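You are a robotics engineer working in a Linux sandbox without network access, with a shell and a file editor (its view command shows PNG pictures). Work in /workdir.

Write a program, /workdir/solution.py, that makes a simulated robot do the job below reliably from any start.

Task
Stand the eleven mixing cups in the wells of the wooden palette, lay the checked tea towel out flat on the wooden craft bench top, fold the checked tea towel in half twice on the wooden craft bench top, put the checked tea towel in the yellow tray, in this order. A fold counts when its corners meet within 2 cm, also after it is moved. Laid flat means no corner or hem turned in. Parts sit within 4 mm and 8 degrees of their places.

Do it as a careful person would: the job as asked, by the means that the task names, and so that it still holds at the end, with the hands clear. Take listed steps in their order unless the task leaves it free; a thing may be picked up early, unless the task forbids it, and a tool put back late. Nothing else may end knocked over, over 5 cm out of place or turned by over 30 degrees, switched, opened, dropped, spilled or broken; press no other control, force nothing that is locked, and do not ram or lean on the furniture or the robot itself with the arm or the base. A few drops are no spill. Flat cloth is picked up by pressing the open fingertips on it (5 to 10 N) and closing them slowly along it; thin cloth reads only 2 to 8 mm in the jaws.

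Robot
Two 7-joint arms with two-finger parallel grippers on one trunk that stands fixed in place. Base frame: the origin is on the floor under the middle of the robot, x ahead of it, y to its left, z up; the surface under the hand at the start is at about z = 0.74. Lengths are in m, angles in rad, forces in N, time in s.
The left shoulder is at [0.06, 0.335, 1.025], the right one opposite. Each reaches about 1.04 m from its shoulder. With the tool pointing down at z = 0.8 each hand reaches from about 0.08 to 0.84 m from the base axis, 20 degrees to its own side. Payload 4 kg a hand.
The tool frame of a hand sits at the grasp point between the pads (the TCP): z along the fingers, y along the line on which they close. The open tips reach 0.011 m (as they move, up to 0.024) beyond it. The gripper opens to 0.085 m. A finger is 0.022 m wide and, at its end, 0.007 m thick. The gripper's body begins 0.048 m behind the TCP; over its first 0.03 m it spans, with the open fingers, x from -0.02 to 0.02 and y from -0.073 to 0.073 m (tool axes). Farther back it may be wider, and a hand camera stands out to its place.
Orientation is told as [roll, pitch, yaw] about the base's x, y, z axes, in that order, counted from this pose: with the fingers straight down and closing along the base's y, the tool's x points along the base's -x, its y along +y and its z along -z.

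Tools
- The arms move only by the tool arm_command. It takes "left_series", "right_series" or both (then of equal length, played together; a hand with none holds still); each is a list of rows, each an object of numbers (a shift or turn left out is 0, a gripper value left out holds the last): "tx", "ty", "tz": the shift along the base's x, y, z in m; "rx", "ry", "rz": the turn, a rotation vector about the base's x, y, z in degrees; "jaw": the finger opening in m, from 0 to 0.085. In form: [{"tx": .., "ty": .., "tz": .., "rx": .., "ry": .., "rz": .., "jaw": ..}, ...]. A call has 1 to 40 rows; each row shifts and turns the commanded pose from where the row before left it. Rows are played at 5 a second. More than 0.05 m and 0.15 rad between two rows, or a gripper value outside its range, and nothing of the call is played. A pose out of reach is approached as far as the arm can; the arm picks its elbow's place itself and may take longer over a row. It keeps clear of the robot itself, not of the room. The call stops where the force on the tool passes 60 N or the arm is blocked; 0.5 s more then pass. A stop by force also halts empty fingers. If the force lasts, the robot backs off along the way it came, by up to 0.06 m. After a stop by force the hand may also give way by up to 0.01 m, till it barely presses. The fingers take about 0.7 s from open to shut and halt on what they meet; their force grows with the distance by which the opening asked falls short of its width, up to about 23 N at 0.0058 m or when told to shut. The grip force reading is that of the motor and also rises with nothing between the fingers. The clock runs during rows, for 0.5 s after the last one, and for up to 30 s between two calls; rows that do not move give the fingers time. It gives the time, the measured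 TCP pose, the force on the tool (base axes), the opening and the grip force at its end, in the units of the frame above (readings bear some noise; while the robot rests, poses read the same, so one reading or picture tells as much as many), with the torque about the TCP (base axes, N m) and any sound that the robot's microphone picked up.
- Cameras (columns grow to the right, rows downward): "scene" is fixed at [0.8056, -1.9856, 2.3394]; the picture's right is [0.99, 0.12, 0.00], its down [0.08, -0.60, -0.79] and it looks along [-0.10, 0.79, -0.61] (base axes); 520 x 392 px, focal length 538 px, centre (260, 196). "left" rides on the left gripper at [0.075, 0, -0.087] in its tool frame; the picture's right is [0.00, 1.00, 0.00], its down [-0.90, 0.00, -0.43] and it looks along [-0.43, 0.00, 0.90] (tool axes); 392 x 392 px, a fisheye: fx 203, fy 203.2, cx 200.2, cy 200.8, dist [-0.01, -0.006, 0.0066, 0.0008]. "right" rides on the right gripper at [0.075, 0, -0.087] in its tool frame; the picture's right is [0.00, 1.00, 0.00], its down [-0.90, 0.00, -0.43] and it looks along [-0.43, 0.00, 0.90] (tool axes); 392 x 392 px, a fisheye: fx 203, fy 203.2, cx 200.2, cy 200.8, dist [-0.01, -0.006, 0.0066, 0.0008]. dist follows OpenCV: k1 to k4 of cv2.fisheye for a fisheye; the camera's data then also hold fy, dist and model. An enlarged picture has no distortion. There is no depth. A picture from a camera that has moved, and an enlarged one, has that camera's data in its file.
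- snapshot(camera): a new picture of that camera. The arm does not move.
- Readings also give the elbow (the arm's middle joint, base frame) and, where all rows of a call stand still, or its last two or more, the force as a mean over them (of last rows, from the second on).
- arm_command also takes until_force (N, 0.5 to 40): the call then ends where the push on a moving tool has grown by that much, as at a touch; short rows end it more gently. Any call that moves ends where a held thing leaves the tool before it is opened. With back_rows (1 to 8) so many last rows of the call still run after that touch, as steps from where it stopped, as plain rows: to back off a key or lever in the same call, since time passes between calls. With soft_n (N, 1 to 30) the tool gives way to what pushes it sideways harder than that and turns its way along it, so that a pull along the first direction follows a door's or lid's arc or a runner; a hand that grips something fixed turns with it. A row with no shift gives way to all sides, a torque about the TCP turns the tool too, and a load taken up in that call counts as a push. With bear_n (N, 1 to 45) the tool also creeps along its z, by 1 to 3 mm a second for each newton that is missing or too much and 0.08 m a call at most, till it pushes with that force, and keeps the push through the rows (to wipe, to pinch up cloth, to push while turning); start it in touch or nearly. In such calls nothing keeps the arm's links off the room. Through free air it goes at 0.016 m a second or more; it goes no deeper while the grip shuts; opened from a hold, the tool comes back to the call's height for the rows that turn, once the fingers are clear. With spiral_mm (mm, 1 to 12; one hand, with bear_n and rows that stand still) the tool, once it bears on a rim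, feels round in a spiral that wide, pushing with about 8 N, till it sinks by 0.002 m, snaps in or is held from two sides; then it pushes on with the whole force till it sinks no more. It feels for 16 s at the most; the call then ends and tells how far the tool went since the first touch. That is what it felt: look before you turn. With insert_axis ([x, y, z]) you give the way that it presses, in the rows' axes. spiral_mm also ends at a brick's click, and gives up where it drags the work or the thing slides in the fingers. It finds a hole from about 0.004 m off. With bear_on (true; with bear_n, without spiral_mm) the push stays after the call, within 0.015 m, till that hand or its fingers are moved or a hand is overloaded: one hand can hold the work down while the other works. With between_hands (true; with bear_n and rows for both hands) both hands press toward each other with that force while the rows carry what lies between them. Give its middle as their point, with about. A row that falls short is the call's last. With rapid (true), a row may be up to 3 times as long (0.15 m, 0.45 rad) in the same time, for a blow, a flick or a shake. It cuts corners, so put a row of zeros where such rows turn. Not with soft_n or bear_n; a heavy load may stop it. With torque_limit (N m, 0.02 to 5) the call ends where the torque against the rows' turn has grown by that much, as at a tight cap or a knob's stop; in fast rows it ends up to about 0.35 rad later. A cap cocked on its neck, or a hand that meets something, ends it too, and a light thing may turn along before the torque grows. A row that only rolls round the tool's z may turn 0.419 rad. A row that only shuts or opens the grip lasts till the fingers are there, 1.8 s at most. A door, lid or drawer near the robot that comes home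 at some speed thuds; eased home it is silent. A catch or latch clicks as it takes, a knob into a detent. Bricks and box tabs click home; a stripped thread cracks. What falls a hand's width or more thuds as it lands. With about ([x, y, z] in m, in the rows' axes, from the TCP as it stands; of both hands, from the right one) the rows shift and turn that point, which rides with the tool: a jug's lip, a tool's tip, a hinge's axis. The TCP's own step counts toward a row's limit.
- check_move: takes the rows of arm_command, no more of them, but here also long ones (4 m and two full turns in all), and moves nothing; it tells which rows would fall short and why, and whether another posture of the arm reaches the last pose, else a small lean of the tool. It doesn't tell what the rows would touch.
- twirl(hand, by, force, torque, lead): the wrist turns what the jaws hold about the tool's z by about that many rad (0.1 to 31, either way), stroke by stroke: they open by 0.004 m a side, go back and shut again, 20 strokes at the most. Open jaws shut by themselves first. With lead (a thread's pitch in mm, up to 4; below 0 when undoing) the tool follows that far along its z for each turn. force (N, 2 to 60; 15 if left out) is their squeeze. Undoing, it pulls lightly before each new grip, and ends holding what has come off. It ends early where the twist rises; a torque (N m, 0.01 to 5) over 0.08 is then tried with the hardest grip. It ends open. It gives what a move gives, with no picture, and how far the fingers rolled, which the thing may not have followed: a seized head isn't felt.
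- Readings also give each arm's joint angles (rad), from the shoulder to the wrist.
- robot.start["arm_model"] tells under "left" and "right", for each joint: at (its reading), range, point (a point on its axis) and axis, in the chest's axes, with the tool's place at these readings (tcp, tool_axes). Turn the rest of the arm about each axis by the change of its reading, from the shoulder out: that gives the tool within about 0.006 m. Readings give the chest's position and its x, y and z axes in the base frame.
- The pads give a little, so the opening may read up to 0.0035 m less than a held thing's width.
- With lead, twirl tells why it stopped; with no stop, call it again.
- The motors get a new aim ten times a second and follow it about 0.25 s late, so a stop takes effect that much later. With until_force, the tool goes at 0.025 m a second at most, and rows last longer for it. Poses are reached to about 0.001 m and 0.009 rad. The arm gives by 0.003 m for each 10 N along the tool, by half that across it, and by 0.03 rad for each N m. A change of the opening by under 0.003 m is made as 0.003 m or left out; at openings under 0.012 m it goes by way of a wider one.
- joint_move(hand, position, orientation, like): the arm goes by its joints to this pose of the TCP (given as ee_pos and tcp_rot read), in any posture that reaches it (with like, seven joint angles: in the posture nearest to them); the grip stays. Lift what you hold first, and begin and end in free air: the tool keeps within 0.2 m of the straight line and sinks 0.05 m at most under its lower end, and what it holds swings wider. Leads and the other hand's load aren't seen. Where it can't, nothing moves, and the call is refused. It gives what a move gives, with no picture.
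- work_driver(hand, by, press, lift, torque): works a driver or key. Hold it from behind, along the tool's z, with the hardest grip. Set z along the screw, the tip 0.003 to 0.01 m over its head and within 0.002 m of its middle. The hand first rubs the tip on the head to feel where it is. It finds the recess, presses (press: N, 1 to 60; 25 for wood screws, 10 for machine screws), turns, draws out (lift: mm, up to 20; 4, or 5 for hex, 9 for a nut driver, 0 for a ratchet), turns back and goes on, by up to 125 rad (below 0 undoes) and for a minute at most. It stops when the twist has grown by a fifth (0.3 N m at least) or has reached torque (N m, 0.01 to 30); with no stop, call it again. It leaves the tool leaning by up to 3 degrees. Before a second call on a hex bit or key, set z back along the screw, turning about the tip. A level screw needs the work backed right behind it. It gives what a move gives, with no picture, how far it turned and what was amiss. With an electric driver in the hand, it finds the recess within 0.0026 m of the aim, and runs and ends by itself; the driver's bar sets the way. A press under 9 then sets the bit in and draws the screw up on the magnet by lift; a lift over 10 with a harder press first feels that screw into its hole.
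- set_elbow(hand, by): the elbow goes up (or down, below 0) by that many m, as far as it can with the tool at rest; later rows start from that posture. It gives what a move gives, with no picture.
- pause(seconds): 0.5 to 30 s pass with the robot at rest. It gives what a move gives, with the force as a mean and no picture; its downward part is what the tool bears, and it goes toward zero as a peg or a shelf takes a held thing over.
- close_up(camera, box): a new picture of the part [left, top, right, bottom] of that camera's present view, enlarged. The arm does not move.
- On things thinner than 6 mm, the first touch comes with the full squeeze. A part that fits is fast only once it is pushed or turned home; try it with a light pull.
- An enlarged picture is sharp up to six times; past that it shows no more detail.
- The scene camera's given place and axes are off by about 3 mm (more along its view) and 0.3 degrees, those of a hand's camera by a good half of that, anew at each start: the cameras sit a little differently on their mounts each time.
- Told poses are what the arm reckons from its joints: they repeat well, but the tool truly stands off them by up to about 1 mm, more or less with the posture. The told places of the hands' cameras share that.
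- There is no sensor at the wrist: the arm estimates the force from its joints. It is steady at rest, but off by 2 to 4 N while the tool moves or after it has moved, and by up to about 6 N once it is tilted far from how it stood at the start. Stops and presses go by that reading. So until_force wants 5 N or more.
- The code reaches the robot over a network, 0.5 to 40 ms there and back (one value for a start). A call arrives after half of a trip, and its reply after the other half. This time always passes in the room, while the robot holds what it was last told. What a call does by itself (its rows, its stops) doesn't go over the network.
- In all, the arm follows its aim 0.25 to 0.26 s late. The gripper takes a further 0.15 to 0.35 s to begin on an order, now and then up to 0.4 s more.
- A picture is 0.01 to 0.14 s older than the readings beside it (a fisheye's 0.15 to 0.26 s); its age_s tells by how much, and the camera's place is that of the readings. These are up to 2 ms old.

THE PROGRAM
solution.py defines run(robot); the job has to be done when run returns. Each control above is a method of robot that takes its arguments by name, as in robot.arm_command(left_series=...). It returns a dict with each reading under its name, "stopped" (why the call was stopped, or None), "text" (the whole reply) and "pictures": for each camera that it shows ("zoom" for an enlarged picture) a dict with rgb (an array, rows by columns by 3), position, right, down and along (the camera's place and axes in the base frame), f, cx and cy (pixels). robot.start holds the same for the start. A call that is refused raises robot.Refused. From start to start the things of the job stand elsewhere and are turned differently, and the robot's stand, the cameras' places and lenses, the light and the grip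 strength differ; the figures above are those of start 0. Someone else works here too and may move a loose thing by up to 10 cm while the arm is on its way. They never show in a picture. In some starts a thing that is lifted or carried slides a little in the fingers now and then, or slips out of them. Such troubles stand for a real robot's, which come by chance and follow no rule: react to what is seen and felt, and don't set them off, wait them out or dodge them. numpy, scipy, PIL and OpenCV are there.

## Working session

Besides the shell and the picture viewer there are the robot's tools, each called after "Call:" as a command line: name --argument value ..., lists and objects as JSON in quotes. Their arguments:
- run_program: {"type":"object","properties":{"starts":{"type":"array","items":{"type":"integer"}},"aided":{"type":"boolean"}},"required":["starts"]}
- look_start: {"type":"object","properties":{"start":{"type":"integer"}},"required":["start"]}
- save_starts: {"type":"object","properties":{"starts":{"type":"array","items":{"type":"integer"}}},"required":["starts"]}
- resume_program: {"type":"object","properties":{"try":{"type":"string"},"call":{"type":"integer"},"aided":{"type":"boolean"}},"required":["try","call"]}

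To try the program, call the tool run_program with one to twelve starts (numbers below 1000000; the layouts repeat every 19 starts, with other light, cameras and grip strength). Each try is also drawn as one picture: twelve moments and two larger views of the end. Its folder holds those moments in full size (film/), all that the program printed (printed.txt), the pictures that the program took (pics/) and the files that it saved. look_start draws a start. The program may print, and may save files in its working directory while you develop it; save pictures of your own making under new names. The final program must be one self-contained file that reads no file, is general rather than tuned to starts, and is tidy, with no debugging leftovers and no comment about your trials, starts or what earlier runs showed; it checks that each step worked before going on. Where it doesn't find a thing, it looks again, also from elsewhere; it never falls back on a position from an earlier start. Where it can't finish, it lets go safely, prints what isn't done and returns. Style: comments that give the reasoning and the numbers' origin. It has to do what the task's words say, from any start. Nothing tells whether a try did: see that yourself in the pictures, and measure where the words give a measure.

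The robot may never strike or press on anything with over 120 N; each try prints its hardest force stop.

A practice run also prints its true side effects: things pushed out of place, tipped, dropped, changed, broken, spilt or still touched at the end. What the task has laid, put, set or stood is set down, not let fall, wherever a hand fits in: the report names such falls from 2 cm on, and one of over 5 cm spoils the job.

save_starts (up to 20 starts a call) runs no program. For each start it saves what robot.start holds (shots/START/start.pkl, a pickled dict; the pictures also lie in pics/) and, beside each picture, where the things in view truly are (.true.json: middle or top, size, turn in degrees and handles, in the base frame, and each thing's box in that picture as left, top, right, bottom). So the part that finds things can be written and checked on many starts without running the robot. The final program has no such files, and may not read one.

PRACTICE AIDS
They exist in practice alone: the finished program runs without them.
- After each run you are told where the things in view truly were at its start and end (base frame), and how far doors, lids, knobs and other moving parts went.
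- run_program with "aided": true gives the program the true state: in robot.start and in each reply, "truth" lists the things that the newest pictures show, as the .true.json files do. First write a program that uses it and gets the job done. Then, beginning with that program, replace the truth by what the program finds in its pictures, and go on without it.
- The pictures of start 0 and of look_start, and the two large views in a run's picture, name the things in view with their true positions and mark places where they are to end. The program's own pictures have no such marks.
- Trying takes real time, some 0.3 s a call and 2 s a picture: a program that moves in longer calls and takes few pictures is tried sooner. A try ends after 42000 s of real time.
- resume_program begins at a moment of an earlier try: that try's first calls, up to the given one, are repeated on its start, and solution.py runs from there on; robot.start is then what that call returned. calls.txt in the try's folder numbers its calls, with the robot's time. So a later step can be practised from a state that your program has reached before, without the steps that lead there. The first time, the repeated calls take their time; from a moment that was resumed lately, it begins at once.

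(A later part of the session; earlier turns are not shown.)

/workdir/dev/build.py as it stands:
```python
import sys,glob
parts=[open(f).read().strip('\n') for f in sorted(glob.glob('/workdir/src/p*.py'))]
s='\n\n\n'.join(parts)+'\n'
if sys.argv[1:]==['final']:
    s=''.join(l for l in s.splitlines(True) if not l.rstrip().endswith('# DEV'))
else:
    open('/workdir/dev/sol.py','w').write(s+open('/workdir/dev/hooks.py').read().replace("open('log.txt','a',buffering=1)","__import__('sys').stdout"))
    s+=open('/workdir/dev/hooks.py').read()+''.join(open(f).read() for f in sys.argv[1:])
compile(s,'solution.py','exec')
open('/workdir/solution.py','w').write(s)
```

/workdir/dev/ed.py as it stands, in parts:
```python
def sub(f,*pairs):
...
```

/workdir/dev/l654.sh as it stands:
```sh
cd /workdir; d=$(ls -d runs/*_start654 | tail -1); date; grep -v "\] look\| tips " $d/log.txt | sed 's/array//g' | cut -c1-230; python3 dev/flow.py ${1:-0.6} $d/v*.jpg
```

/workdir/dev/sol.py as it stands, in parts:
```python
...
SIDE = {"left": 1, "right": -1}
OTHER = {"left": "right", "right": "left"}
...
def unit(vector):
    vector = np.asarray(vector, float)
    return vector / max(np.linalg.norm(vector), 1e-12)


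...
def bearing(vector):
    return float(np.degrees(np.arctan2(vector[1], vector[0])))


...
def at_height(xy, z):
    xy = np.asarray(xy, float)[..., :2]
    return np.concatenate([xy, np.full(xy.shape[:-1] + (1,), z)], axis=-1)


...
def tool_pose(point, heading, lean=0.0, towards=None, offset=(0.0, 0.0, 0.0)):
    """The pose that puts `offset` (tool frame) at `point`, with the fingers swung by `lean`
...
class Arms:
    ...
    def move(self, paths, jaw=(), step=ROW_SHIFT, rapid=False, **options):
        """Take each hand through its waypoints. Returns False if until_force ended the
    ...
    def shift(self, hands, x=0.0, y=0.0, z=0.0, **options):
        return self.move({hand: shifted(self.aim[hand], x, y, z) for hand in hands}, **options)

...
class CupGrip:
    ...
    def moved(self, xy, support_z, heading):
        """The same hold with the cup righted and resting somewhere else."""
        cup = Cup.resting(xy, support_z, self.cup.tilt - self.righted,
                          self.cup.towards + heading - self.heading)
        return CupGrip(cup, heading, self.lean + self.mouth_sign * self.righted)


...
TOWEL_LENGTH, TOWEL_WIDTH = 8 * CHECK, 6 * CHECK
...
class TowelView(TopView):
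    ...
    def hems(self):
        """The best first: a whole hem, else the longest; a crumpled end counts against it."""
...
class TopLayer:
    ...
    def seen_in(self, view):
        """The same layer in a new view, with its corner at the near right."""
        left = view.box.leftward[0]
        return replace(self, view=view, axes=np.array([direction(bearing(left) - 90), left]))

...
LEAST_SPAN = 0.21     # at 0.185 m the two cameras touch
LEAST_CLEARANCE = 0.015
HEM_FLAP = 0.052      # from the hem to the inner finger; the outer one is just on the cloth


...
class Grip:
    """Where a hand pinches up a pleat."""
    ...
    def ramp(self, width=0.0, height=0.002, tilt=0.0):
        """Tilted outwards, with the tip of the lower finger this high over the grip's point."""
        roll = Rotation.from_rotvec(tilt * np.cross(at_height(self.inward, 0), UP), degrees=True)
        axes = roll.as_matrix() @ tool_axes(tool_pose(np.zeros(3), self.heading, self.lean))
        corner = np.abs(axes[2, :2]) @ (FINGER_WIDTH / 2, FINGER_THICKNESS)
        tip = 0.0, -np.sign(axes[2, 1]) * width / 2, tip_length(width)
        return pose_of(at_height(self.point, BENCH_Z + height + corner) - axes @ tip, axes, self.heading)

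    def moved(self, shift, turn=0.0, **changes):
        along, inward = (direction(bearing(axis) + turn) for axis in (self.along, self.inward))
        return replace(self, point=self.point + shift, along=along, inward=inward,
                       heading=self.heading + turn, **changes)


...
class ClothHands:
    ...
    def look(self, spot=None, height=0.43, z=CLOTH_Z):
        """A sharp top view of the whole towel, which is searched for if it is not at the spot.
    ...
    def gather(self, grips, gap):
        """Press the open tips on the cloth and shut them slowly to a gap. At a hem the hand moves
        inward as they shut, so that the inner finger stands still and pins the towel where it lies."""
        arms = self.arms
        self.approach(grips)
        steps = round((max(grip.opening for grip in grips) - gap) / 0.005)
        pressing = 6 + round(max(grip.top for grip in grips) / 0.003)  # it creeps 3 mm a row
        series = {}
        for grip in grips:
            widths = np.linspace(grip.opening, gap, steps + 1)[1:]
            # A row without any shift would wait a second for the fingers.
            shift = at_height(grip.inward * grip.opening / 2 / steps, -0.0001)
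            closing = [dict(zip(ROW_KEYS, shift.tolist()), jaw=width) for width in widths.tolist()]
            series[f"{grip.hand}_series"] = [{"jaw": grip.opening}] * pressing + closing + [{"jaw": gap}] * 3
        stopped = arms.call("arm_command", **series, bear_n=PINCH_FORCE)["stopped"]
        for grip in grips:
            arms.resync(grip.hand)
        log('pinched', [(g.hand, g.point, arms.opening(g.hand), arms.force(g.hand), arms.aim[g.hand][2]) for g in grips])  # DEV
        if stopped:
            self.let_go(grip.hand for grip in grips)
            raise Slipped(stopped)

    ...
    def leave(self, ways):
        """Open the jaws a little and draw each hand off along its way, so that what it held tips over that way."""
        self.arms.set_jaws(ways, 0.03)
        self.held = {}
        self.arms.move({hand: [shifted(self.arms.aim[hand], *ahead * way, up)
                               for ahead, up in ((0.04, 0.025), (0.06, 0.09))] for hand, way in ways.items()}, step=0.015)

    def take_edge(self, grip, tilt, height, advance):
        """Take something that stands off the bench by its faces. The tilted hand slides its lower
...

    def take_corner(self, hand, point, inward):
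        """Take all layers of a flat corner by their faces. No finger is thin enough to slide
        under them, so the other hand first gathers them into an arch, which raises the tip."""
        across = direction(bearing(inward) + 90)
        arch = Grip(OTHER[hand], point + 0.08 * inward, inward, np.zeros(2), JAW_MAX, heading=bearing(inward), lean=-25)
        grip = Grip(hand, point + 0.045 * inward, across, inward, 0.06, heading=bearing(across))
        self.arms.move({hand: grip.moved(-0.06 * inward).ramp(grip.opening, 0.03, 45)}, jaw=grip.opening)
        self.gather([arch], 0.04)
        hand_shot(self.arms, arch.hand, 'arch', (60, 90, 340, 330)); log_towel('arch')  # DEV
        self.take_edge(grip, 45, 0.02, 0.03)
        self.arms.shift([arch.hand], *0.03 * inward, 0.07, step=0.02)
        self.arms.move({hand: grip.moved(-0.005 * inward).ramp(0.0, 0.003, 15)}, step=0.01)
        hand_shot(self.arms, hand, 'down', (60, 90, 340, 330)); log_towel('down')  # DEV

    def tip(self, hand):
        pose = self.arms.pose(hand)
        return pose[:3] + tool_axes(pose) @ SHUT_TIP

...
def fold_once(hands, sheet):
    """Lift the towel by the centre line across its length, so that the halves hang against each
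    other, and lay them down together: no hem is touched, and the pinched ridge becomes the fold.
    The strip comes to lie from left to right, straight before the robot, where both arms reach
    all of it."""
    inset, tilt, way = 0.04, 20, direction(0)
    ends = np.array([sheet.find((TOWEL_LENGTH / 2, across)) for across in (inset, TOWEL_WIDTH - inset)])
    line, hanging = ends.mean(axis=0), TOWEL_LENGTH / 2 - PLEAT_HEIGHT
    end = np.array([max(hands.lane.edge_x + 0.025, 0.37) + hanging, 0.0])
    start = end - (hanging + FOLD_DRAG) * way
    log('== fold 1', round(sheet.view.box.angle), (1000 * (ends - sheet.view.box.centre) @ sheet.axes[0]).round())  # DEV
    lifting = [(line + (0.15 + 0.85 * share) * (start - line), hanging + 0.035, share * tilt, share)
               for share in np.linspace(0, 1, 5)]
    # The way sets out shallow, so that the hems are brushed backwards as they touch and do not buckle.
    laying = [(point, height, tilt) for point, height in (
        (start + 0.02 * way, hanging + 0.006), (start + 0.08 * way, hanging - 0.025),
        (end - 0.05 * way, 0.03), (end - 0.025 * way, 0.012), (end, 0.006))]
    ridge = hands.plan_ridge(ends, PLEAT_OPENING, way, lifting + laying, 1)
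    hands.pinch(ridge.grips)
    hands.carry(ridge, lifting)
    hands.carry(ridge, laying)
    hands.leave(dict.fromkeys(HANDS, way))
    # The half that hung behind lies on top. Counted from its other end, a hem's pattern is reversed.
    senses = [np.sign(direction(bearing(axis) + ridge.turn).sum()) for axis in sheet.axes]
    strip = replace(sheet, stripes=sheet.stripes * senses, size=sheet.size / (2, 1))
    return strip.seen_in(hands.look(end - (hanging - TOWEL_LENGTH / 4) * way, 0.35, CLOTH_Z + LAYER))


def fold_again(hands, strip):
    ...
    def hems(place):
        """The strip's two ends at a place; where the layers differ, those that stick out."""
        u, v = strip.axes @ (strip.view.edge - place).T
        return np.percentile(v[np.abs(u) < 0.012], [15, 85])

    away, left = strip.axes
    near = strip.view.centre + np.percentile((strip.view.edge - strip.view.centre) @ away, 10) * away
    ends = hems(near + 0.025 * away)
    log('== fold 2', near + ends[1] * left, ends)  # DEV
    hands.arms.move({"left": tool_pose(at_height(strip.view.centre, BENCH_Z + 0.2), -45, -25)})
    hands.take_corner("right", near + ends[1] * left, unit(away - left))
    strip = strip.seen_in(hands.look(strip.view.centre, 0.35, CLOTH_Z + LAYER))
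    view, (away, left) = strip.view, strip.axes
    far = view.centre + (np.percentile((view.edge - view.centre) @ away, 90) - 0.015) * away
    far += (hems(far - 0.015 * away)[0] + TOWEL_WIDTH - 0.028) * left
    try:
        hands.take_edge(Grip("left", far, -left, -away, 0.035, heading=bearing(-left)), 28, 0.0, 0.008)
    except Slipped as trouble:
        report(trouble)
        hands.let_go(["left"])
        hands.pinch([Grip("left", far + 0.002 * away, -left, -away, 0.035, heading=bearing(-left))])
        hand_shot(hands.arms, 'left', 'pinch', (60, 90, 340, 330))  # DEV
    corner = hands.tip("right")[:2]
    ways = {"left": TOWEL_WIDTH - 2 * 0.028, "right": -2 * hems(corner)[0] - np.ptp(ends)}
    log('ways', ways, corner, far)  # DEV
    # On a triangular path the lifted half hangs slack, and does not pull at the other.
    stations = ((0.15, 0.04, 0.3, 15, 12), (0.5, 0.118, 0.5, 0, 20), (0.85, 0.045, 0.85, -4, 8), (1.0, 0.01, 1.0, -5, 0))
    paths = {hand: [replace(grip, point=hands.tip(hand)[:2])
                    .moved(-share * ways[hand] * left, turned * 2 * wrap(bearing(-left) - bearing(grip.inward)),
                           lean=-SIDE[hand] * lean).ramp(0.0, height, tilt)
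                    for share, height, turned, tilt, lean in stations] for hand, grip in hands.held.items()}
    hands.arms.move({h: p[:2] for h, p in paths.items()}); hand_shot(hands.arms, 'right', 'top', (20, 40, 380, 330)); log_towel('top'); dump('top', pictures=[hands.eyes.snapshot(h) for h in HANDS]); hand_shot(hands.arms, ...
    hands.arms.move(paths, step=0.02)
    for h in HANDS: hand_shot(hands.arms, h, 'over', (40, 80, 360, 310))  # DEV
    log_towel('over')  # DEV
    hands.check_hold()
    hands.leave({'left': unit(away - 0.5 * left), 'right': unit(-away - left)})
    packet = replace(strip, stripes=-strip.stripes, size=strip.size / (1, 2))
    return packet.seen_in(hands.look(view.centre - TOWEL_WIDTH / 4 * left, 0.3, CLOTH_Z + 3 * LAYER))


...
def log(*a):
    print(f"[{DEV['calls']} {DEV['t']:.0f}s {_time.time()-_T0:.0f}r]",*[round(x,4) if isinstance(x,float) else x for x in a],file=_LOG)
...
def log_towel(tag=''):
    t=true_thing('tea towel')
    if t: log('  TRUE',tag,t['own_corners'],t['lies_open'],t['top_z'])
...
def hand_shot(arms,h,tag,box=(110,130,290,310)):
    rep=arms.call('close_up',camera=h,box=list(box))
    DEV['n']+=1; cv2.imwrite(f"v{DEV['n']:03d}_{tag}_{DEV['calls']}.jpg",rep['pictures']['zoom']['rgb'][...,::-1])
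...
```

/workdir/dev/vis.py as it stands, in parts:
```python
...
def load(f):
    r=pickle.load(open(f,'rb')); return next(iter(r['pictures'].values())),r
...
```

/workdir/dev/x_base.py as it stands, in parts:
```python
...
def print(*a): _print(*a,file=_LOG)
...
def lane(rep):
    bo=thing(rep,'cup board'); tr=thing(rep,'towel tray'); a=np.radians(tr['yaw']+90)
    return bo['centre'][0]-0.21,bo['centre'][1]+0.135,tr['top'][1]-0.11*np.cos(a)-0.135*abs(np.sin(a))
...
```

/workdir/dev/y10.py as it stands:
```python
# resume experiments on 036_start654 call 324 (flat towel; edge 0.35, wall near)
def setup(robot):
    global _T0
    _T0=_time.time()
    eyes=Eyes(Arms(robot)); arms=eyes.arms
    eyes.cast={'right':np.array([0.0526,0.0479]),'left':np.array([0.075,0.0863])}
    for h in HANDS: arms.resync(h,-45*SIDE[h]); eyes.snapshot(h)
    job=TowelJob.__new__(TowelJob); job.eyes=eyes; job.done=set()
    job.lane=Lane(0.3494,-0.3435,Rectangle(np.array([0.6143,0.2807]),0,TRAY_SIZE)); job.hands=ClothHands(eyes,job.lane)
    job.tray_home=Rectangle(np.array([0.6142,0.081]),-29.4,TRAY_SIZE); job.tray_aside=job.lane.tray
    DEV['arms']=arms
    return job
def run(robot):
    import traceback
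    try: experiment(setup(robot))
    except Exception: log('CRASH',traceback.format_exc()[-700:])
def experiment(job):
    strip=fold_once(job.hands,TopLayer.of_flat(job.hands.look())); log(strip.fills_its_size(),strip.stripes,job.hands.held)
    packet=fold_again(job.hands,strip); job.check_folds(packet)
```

```bash
cd /workdir; cat dev/ed.py
python3 - <<'E'
import sys; sys.path.insert(0,'dev')
from ed import sub
sub('p7',
"shift = at_height(grip.inward * grip.opening / 2 / steps, -0.0001)",
"shift = at_height(grip.inward * (grip.opening - gap) / 2 / steps, -0.0001)",
("    def take_corner(self","    def tip(self"),
'''    def take_hem(self, hand, corner, along, inward):
        """Take all layers of a flat hem by their faces, next to a corner. No finger is thin enough
        to slide under them, so the other hand first gathers them into an arch."""
        arms, opening, gap, inset = self.arms, 0.07, 0.043, 0.048
        hem = corner + inset * along
        arch = Grip(OTHER[hand], hem + 0.06 * inward, inward, along, opening, heading=bearing(inward), lean=-30)
        drift = 0.7 * (opening - gap) * along
        grip = Grip(hand, hem + drift + 0.03 * inward, along, inward, 0.055, heading=bearing(-along))
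        arms.move({hand: grip.moved(-0.04 * inward).ramp(grip.opening, 0.04, TILT)}, jaw=grip.opening)
        self.gather([arch], gap)
        hand_shot(arms, arch.hand, 'arch', (60, 90, 340, 330)); log_towel('arch')  # DEV
        self.take_edge(grip, TILT, 0.012, 0.012)
        arms.shift([arch.hand], *0.03 * inward, 0.07, step=0.02)
        arms.move({hand: grip.moved(-drift - 0.005 * inward).ramp(0.0, 0.003, 15)}, step=0.01)
        hand_shot(arms, hand, 'down', (60, 90, 340, 330)); log_towel('down')  # DEV

''',
"LEAST_CLEARANCE = 0.015\n","LEAST_CLEARANCE = 0.015\nTILT = 40\n")
sub('p8',
"0.37) + hanging, 0.0])","0.37) + hanging,\n                    max(hands.lane.right_y + TOWEL_WIDTH / 2 + 0.025, -0.01)])",
('''    hands.arms.move({"left": tool_pose(at_height(strip''','''    strip = strip.seen_in(hands.look(strip.view.centre, 0.35'''),
'''    hands.take_hem("right", near + ends[1] * left, -left, away)
''',
('''    corner = hands.tip("right")[:2]''','''    hands.arms.move({h: p[:2]'''),
'''    corner = hands.tip("right")[:2]
    ways = {"left": TOWEL_WIDTH - 2 * 0.028, "right": -hems(corner)[0] - 0.048}
    log('ways', ways, corner, far)  # DEV
    # On a triangular path the lifted half hangs slack, and does not pull at the other.
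    stations = ((0.15, 0.04, 0.25, 15, 12), (0.5, 0.1, 0.5, 0, 22), (0.85, 0.05, 0.8, -4, 12), (1.0, 0.01, 1.0, -5, 0))
    paths = {hand: [replace(grip, point=hands.tip(hand)[:2])
                    .moved(0.015 * np.sin(np.pi * turned) * grip.inward - share * ways[hand] * left,
                           180 * SIDE[hand] * turned, lean=-SIDE[hand] * lean).ramp(0.0, height, tilt)
                    for share, height, turned, tilt, lean in stations] for hand, grip in hands.held.items()}
''',
"hands.leave({'left': unit(away - 0.5 * left), 'right': unit(-away - left)})",
"hands.leave({'left': away, 'right': -away})")
E
python3 dev/build.py dev/y10.py; KIN=1 N=12 python3 dev/mock.py 654 exp | cut -c1-220 | tail -48
```

```text
def sub(f,*pairs):
    import glob
    f=glob.glob('/workdir/src/'+f+'*')[0] if not f.startswith('dev') else '/workdir/'+f; s=open(f).read()
    for a,b in zip(pairs[::2],pairs[1::2]):
        if isinstance(a,tuple):
            assert s.count(a[0])==1,(f,a[0],s.count(a[0])); i=s.index(a[0]); j=s.index(a[1],i+1) if a[1] else len(s); s=s[:i]+b+s[j:]
        else:
            assert s.count(a)==1,(f,a,s.count(a)); s=s.replace(a,b)
    open(f,'w').write(s)
[77 96s 57r] RESULT [195. 195.] share 0.481 body [45. 92.] box [46. 93.]
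[77 96s 57r] CRASH Traceback (most recent call last):
  File "/workdir/solution.py", line 2344, in run
    try: experiment(setup(robot))
         ~~~~~~~~~~^^^^^^^^^^^^^^
  File "/workdir/solution.py", line 2348, in experiment
    packet=fold_again(job.hands,strip); job.check_folds(packet)
                                        ~~~~~~~~~~~~~~~^^^^^^^^
  File "/workdir/solution.py", line 2168, in check_folds
    raise Trouble("the corners of the folded towel do not meet")
solution.Trouble: the corners of the folded towel do not meet

3 clear 0.342 | l [0.42  0.34  1.006] span,q5,q6,q6,q7,ely [0.51 0.02 1.24 1.39 1.58 0.34] | r [ 0.57  -0.161  1.059] span,q5,q6,q6,q7,ely [ 0.65  0.17  1.41  1.61  1.14 -0.3 ]
11 clear 0.040 | l [ 0.437 -0.094  0.83 ] span,q5,q6,q6,q7,ely [0.55 0.17 0.84 1.18 1.35 0.34] | r [ 0.65  -0.086  0.828] span,q5,q6,q6,q7,ely [ 0.65  0.16  1.22  1.57  1.02 -0.2 ]
12 clear 0.052 | l [ 0.437 -0.094  0.745] span,q5,q6,q6,q7,ely [0.55 0.14 0.66 0.78 1.06 0.09] | r [ 0.65  -0.086  0.743] span,q5,q6,q6,q7,ely [ 0.65  0.04  1.05  1.15  0.33 -0.19]
13 clear 0.070 | l [ 0.437 -0.094  0.745] span,q5,q6,q6,q7,ely [0.54 0.14 0.66 0.66 1.06 0.07] | r [ 0.65  -0.086  0.743] span,q5,q6,q6,q7,ely [ 0.64  0.04  1.05  1.05  0.33 -0.19]
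14 clear 0.063 | l [ 0.437 -0.094  0.765] span,q5,q6,q6,q7,ely [0.54 0.14 0.68 0.7  1.06 0.08] | r [ 0.65  -0.086  0.763] span,q5,q6,q6,q7,ely [ 0.64  0.04  1.07  1.09  0.33 -0.19]
15 clear 0.021 | l [0.274 0.096 0.956] span,q5,q6,q6,q7,ely [0.57 0.28 0.74 1.23 1.12 0.31] | r [ 0.274 -0.116  0.954] span,q5,q6,q6,q7,ely [ 0.66  0.26  1.11  1.45  1.98 -0.19]
16 clear 0.095 | l [0.553 0.096 0.747] span,q5,q6,q6,q7,ely [0.63 0.27 1.13 1.27 1.3  0.3 ] | r [ 0.553 -0.116  0.746] span,q5,q6,q6,q7,ely [ 0.65  0.37  1.27  1.41  1.95 -0.16]
17 clear 0.095 | l [0.553 0.096 0.747] span,q5,q6,q6,q7,ely [0.63 0.15 1.27 1.27 1.3  0.26] | r [ 0.553 -0.116  0.746] span,q5,q6,q6,q7,ely [ 0.65  0.37  1.41  1.41  1.72 -0.17]
18 clear 0.095 | l [0.613 0.096 0.837] span,q5,q6,q6,q7,ely [0.7  0.15 1.32 1.66 1.3  0.26] | r [ 0.613 -0.116  0.836] span,q5,q6,q6,q7,ely [ 0.71  0.37  1.45  1.81  1.8  -0.17]
19 clear 0.103 | l [0.42  0.34  1.006] span,q5,q6,q6,q7,ely [0.69 0.14 1.24 1.61 1.59 0.34] | r [ 0.472 -0.085  0.979] span,q5,q6,q6,q7,ely [ 0.71  0.35  1.28  1.76  1.67 -0.19]
26 clear 0.188 | r [0.383 0.076 0.799] span,q5,q6,q6,q7,ely [ 0.52  1.22  0.54  1.09  0.8  -0.05]
27 clear 0.044 | l [0.425 0.096 0.829] span,q5,q6,q6,q7,ely [0.59 0.29 1.24 1.46 1.44 0.34]
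28 clear 0.039 | l [0.425 0.096 0.744] span,q5,q6,q6,q7,ely [0.58 0.31 1.3  1.4  0.27 0.18]
29 clear 0.046 | l [0.425 0.083 0.743] span,q5,q6,q6,q7,ely [0.59 0.32 1.3  1.31 0.27 0.18]
31 clear 0.045 | r [0.381 0.076 0.789] span,q5,q6,q6,q7,ely [ 0.42  1.24  0.53  0.53  0.84 -0.04]
32 clear 0.040 | r [0.381 0.076 0.759] span,q5,q6,q6,q7,ely [ 0.42  1.32  0.48  0.52  0.97 -0.02]
34 clear 0.010 | r [0.411 0.077 0.759] span,q5,q6,q6,q7,ely [ 0.43  1.35  0.45  0.48  0.97 -0.02]
36 clear 0.010 | r [0.4   0.076 0.756] span,q5,q6,q6,q7,ely [ 0.43  1.35  0.45  0.46  0.96 -0.02]
37 clear 0.021 | r [0.4   0.076 0.756] span,q5,q6,q6,q7,ely [ 0.42  1.35  0.46  0.46  0.96 -0.02]
39 clear 0.029 | l [0.455 0.084 0.813] span,q5,q6,q6,q7,ely [0.62 0.31 1.36 1.52 0.3  0.18]
40 clear 0.040 | r [0.394 0.095 0.744] span,q5,q6,q6,q7,ely [ 0.5   1.17  0.45  0.63  0.69 -0.04]
42 clear 0.042 | l [0.469 0.074 0.979] span,q5,q6,q6,q7,ely [0.61 0.28 1.28 1.49 0.93 0.26]
49 clear 0.076 | l [0.569 0.123 0.781] span,q5,q6,q6,q7,ely [0.7  0.06 1.3  1.73 1.19 0.25]
50 clear 0.094 | l [0.569 0.123 0.751] span,q5,q6,q6,q7,ely [0.7  0.   1.68 1.71 1.2  0.24]
52 clear 0.094 | l [0.539 0.122 0.751] span,q5,q6,q6,q7,ely [0.7  0.   1.55 1.68 1.2  0.24]
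54 clear 0.100 | l [0.547 0.122 0.743] span,q5,q6,q6,q7,ely [0.68 0.   1.55 1.57 1.19 0.24]
55 clear 0.100 | l [0.547 0.122 0.743] span,q5,q6,q6,q7,ely [0.68 0.   1.57 1.57 1.19 0.24]
57 clear 0.075 | l [0.536 0.003 0.844] span,q5,q6,q6,q7,ely [0.7  0.31 1.36 1.71 1.08 0.24] | r [ 0.412 -0.002  0.844] span,q5,q6,q6,q7,ely [ 0.49  0.72  0.48  0.62  1.25 -0.1 ]
63 clear 0.021 | l [ 0.555 -0.115  0.75 ] span,q5,q6,q6,q7,ely [0.69 0.54 1.31 1.66 2.1  0.14] | r [ 0.401 -0.1    0.75 ] span,q5,q6,q6,q7,ely [ 0.43  0.38  0.4   0.57  1.88 -0.13]
66 clear 0.021 | l [ 0.555 -0.115  0.75 ] span,q5,q6,q6,q7,ely [0.69 0.54 1.36 1.36 2.1  0.04] | r [ 0.401 -0.1    0.75 ] span,q5,q6,q6,q7,ely [ 0.39  0.29  0.4   0.4   1.88 -0.15]
67 clear 0.029 | l [ 0.593 -0.096  0.835] span,q5,q6,q6,q7,ely [0.72 0.54 1.41 1.63 2.15 0.07] | r [ 0.341 -0.102  0.84 ] span,q5,q6,q6,q7,ely [ 0.39  0.29  0.4   0.61  2.07 -0.15]
68 clear 0.078 | l [0.42  0.34  1.006] span,q5,q6,q6,q7,ely [0.71 0.5  1.17 1.55 1.94 0.33] | r [ 0.472 -0.149  0.929] span,q5,q6,q6,q7,ely [ 0.51  0.15  0.62  1.1   1.94 -0.21]
71 clear 0.215 | l [0.42  0.34  1.006] span,q5,q6,q6,q7,ely [0.48 0.01 1.24 1.24 1.61 0.33] | r [ 0.468 -0.051  0.929] span,q5,q6,q6,q7,ely [ 0.55  0.18  1.16  1.16  0.82 -0.25]
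mock time 95.5
```

```bash
cd /workdir; grep -n "def take_hem" -A16 src/p7*; python3 dev/build.py dev/y10.py; ls runs | tail -3
```

```text
362:    def take_hem(self, hand, corner, along, inward):
363-        """Take all layers of a flat hem by their faces, next to a corner. No finger is thin enough
364-        to slide under them, so the other hand first gathers them into an arch."""
365-        arms, opening, gap, inset = self.arms, 0.07, 0.043, 0.048
366-        hem = corner + inset * along
367-        arch = Grip(OTHER[hand], hem + 0.06 * inward, inward, along, opening, heading=bearing(inward), lean=-30)
368-        drift = 0.7 * (opening - gap) * along
369-        grip = Grip(hand, hem + drift + 0.03 * inward, along, inward, 0.055, heading=bearing(-along))
370-        arms.move({hand: grip.moved(-0.04 * inward).ramp(grip.opening, 0.04, TILT)}, jaw=grip.opening)
371-        self.gather([arch], gap)
372-        hand_shot(arms, arch.hand, 'arch', (60, 90, 340, 330)); log_towel('arch')  # DEV
373-        self.take_edge(grip, TILT, 0.012, 0.012)
374-        arms.shift([arch.hand], *0.03 * inward, 0.07, step=0.02)
375-        arms.move({hand: grip.moved(-drift - 0.005 * inward).ramp(0.0, 0.003, 15)}, step=0.01)
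376-        hand_shot(arms, hand, 'down', (60, 90, 340, 330)); log_towel('down')  # DEV
377-
378-    def tip(self, hand):
040_start658
041_start654
042_start654
```

Call:
resume_program --try "036_start654" --call 324 --aided true

```text
start 654: the program ran to its end; ended at 482 s after 40 calls; force stops 0; side effects: towel tray was pushed out of place; cup towel is still touched; picture: runs/043_start654/film.png
truly, at the start (base frame, m): mixing cup middle [0.413, -0.396, 0.764], turned -87.0 degrees; mixing cup middle [0.418, -0.447, 0.764], turned -90.0 degrees; mixing cup middle [0.418, -0.513, 0.764], turned -90.0 degrees; mixing cup middle [0.418, -0.579, 0.764], turned -90.0 degrees; mixing cup middle [0.474, -0.414, 0.764], turned -90.0 degrees; mixing cup middle [0.474, -0.48, 0.764], turned -90.0 degrees; mixing cup middle [0.474, -0.546, 0.764], turned -90.0 degrees; mixing cup middle [0.539, -0.359, 0.764], turned 171.0 degrees; mixing cup middle [0.534, -0.467, 0.764], turned -54.0 degrees; mixing cup middle [0.469, -0.598, 0.764], turned -20.0 degrees; mixing cup middle [0.53, -0.579, 0.764], turned -90.0 degrees; checked tea towel middle [0.652, -0.197, 0.759], its own corners [[0.615, -0.238, 0.741], [0.587, -0.115, 0.741], [0.631, -0.101, 0.741], [0.739, -0.264, 0.741]], 32% lying open; wooden craft bench top top [0.745, -0.155, 0.74], turned -90.0 degrees; towel tray top [0.614, 0.079, 0.744], turned -119.0 degrees; yellow tray middle [0.614, 0.079, 0.752], turned -119.0 degrees; cup board middle [0.56, -0.48, 0.748], turned -90.0 degrees
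truly, at the end (base frame, m): mixing cup middle [0.651, -0.428, 0.769], turned -20.0 degrees; mixing cup middle [0.699, -0.454, 0.769], turned -90.0 degrees; checked tea towel middle [0.465, -0.011, 0.744], its own corners [[0.369, 0.119, 0.749], [0.372, 0.122, 0.742], [0.375, -0.162, 0.741], [0.373, -0.148, 0.746]], 48% lying open; wooden craft bench top top [0.745, -0.155, 0.74], turned -90.0 degrees; towel tray top [0.614, 0.278, 0.744], turned -90.0 degrees; yellow tray middle [0.614, 0.278, 0.752], turned -90.0 degrees; lamp head middle [0.595, 0.075, 0.458], turned 90.0 degrees; lamp head middle [0.595, 0.01, 0.458], turned 90.0 degrees; lamp stem middle [0.68, 0.01, 0.487], turned 90.0 degrees
```

```bash
cd /workdir; sh dev/l654.sh 0.95
```

```text
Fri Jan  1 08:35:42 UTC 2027
[9 413s 12r]   TRUE  [[0.399, -0.301, 0.741], [0.398, 0.086, 0.741], [0.689, 0.096, 0.749], [0.692, -0.298, 0.743]] 0.97 0.749
[9 413s 12r] == fold 1 -89 [-2. -2.]
[10 413s 16r]   !! check_move  left hand would fall short: row 5 (row 5: the arm would meet the other arm; short by 0.019 m and 0.0 rad; another posture of the arm reaches the last pose)
[11 413s 17r]   ridge [('left', ([ 0.4403, -0.1068]), 1, 10), ('right', ([ 0.6529, -0.1042]), 1, -10)]
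[14 431s 160r] pinched [('left', ([ 0.4403, -0.1068]), 0.002, ([ 0.2,  2.2, 10.1]), 0.7668), ('right', ([ 0.6529, -0.1042]), 0.004, ([-1.9,  0.2,  9.7]), 0.7658)]
[15 433s 182r]   lifted [0.002, 0.002]
[16 440s 237r]   TRUE carried [[0.272, 0.131, 0.774], [0.27, 0.12, 0.773], [0.274, -0.153, 0.772], [0.241, -0.142, 0.778]] 0.1 0.971
[17 444s 285r]   TRUE carried [[0.373, 0.141, 0.741], [0.373, 0.134, 0.741], [0.377, -0.163, 0.741], [0.376, -0.151, 0.746]] 0.49 0.764
[26 455s 326r]   TRUE  [[0.373, 0.142, 0.741], [0.373, 0.134, 0.741], [0.376, -0.163, 0.741], [0.375, -0.151, 0.746]] 0.51 0.754
[26 455s 326r] RESULT [ 8. 13.] share 0.507 body [1. 3.] box [3. 7.]
[26 455s 326r] True [ 1. -1.] {}
[26 455s 326r] == fold 2 [0.3709 0.1378] [-0.1502  0.1488]
[30 467s 372r] pinched [('left', ([0.4311, 0.0901]), 0.044, ([-1.3,  4.4, 12. ]), 0.766)]
[31 467s 374r]   TRUE arch [[0.371, 0.121, 0.743], [0.375, 0.117, 0.743], [0.376, -0.163, 0.741], [0.375, -0.151, 0.746]] 0.48 0.767
[36 471s 415r]   TRUE under [[0.372, 0.122, 0.747], [0.376, 0.112, 0.749], [0.376, -0.163, 0.741], [0.375, -0.15, 0.745]] 0.48 0.771
[38 481s 524r] shut right 0.0024 [ 0.3 -1.   2.2] [0.4018 0.071  0.7556]
[39 481s 526r]   TRUE  [[0.371, 0.118, 0.747], [0.374, 0.117, 0.743], [0.375, -0.162, 0.741], [0.373, -0.147, 0.746]] 0.46 0.772
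[40 482s 537r]   !! arm_command stopped in row 3 (left hand): the held thing left the tool; the commanded pose is now the measured one
[40 482s 537r] CRASH ft, -left, away)
    ~~~~~~~~~~~~~~^^^^^^^^^^^^^^^^^^^^^^^^^^^^^^^^^^^^^^^^^^^^^
  File "solution.py", line 1724, in take_hem
    arms.shift([arch.hand], *0.03 * inward, 0.07, step=0.02)
    ~~~~~~~~~~^^^^^^^^^^^^^^^^^^^^^^^^^^^^^^^^^^^^^^^^^^^^^^
  File "solution.py", line 297, in shift
    return self.move({hand: shifted(self.aim[hand], x, y, z) for hand in hands}, **options)
           ~~~~~~~~~^^^^^^^^^^^^^^^^^^^^^^^^^^^^^^^^^^^^^^^^^^^^^^^^^^^^^^^^^^^^^^^^^^^^^^^
  File "solution.py", line 279, in move
    raise (Slipped if "left the tool" in why else Trouble)(why)
<run_path>.Slipped: stopped in row 3 (left hand): the held thing left the tool; the commanded pose is now the measured one

(748, 1890, 3)
```

View /workdir/view/m.jpg

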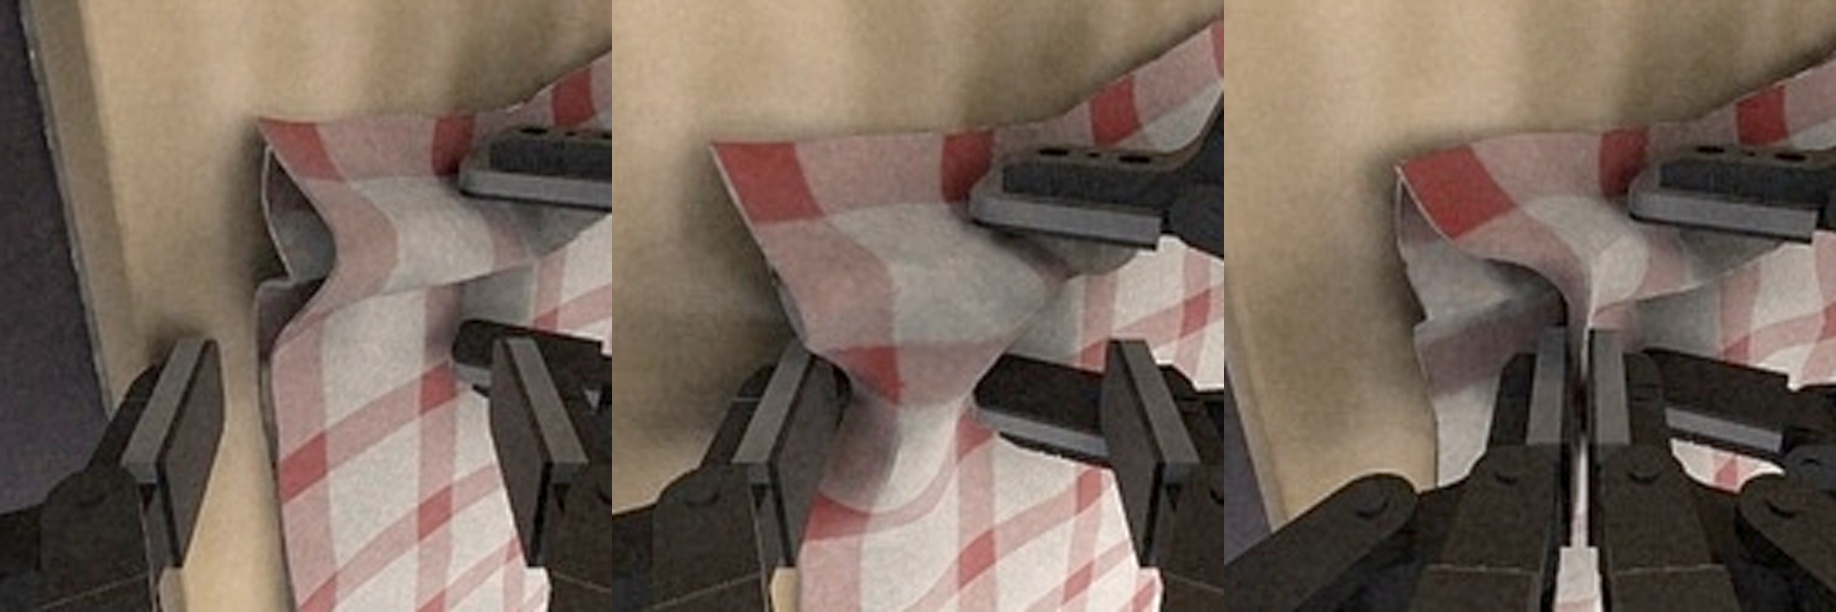

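```bash
cd /workdir; python3 - <<'E'
import cv2,glob,numpy as np
fs=sorted(glob.glob('runs/043_start654/v*.jpg'))[3:6]
ims=[cv2.resize(cv2.imread(f)[100:280,90:270],None,fx=3.4,fy=3.4,interpolation=cv2.INTER_CUBIC) for f in fs]
im=np.hstack(ims).astype(float); im=np.clip(255*(im/190)**0.8,0,255)
cv2.imwrite('view/m.jpg',im.astype(np.uint8))
E
tail -18 runs/043_start654/calls.txt | cut -c1-150
```

```text
347 455.7 s close_up
348 455.8 s close_up
349 455.8 s close_up
350 455.9 s close_up
351 459.0 s arm_command
352 462.6 s arm_command
353 463.9 s arm_command
354 467.3 s arm_command
355 467.3 s close_up
356 468.0 s arm_command
357 469.4 s arm_command
358 469.4 s close_up
359 470.9 s arm_command
360 470.9 s close_up
361 479.9 s arm_command
362 480.6 s arm_command
363 480.6 s close_up
364 481.6 s arm_command
```

View /workdir/view/m.jpg

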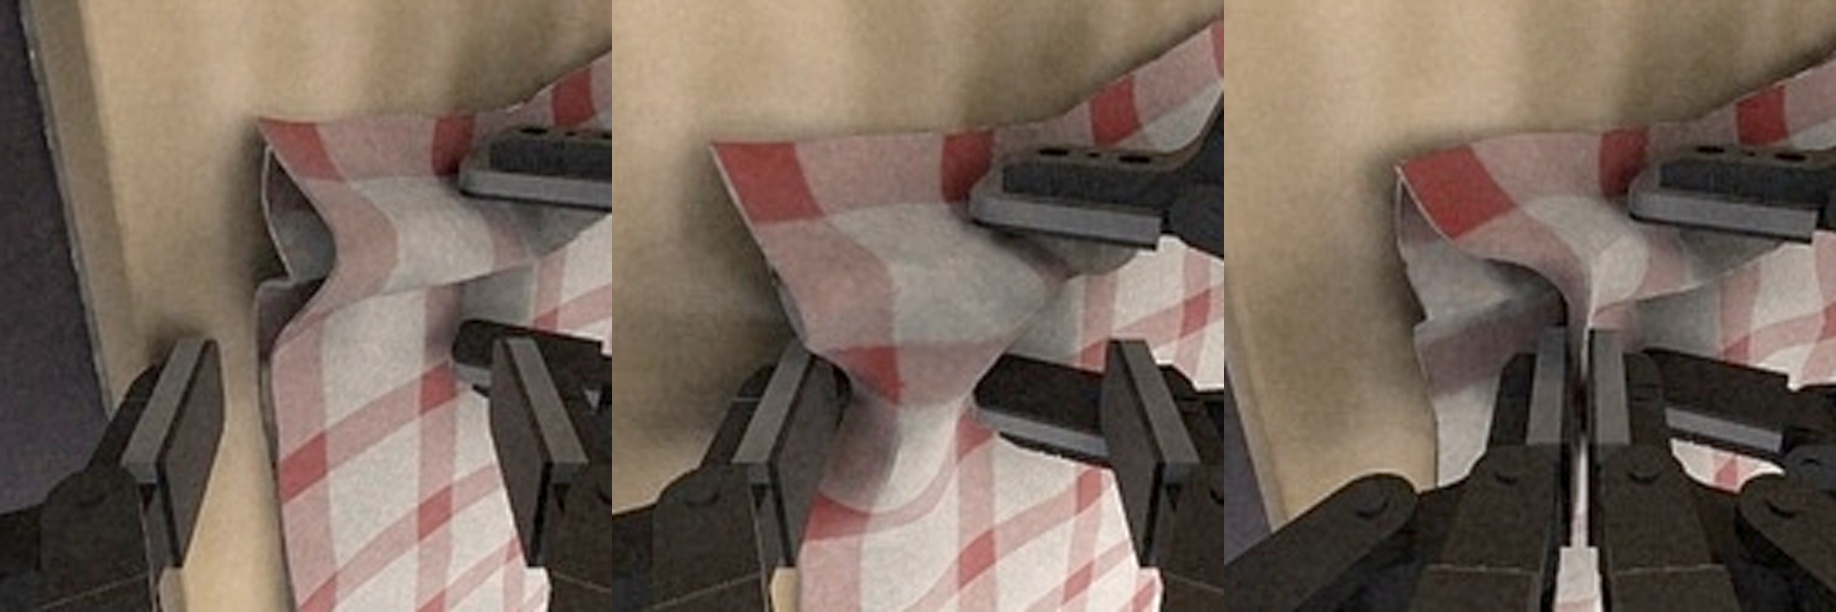

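```bash
cd /workdir; ls runs/043_start654/pics | tail -8; python3 - <<'E'
import json,glob,numpy as np
fs=sorted(f for f in glob.glob('runs/043_start654/pics/*.json') if 'true' not in f)[-3:]
def bp(c,pts,x=0.373):
    out=[]
    for u,v in pts:
        u=90+u/3.4; v=100+v/3.4
        d=np.array(c['along'])+(u-c['cx'])/c['f']*np.array(c['right'])+(v-c['cy'])/c['f']*np.array(c['down'])
        p=np.array(c['position']); out.append(((p+d*(x-p[0])/d[0])[1:]-[0,0.74]).round(3).tolist())
    return out
c=json.load(open(fs[0])); print(c)
print('top',bp(c,[(260,118),(295,180),(330,240),(332,275),(300,315),(272,350),(272,420)],0.371))
print('low',bp(c,[(268,150),(262,210),(288,278),(330,275),(255,290),(255,350)],0.374))
E
```

```text
400_zoom.json
400_zoom.png
403_zoom.json
403_zoom.png
405_zoom.json
405_zoom.png
409_zoom.json
409_zoom.png
{'position': [0.3106, 0.1456, 0.8435], 'right': [0.7674, -0.0015, 0.6412], 'down': [-0.2745, -0.9045, 0.3262], 'along': [0.5796, -0.4264, -0.6945], 'f': 192.2, 'cx': 196.2, 'cy': 178.5, 'age_s': 0.222}
top [[0.12, 0.003], [0.111, 0.013], [0.103, 0.023], [0.097, 0.023], [0.085, 0.013], [0.071, 0.002], [0.052, -0.0]]
low [[0.113, 0.0], [0.1, -0.003], [0.088, 0.005], [0.094, 0.019], [0.08, -0.009], [0.064, -0.011]]
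```

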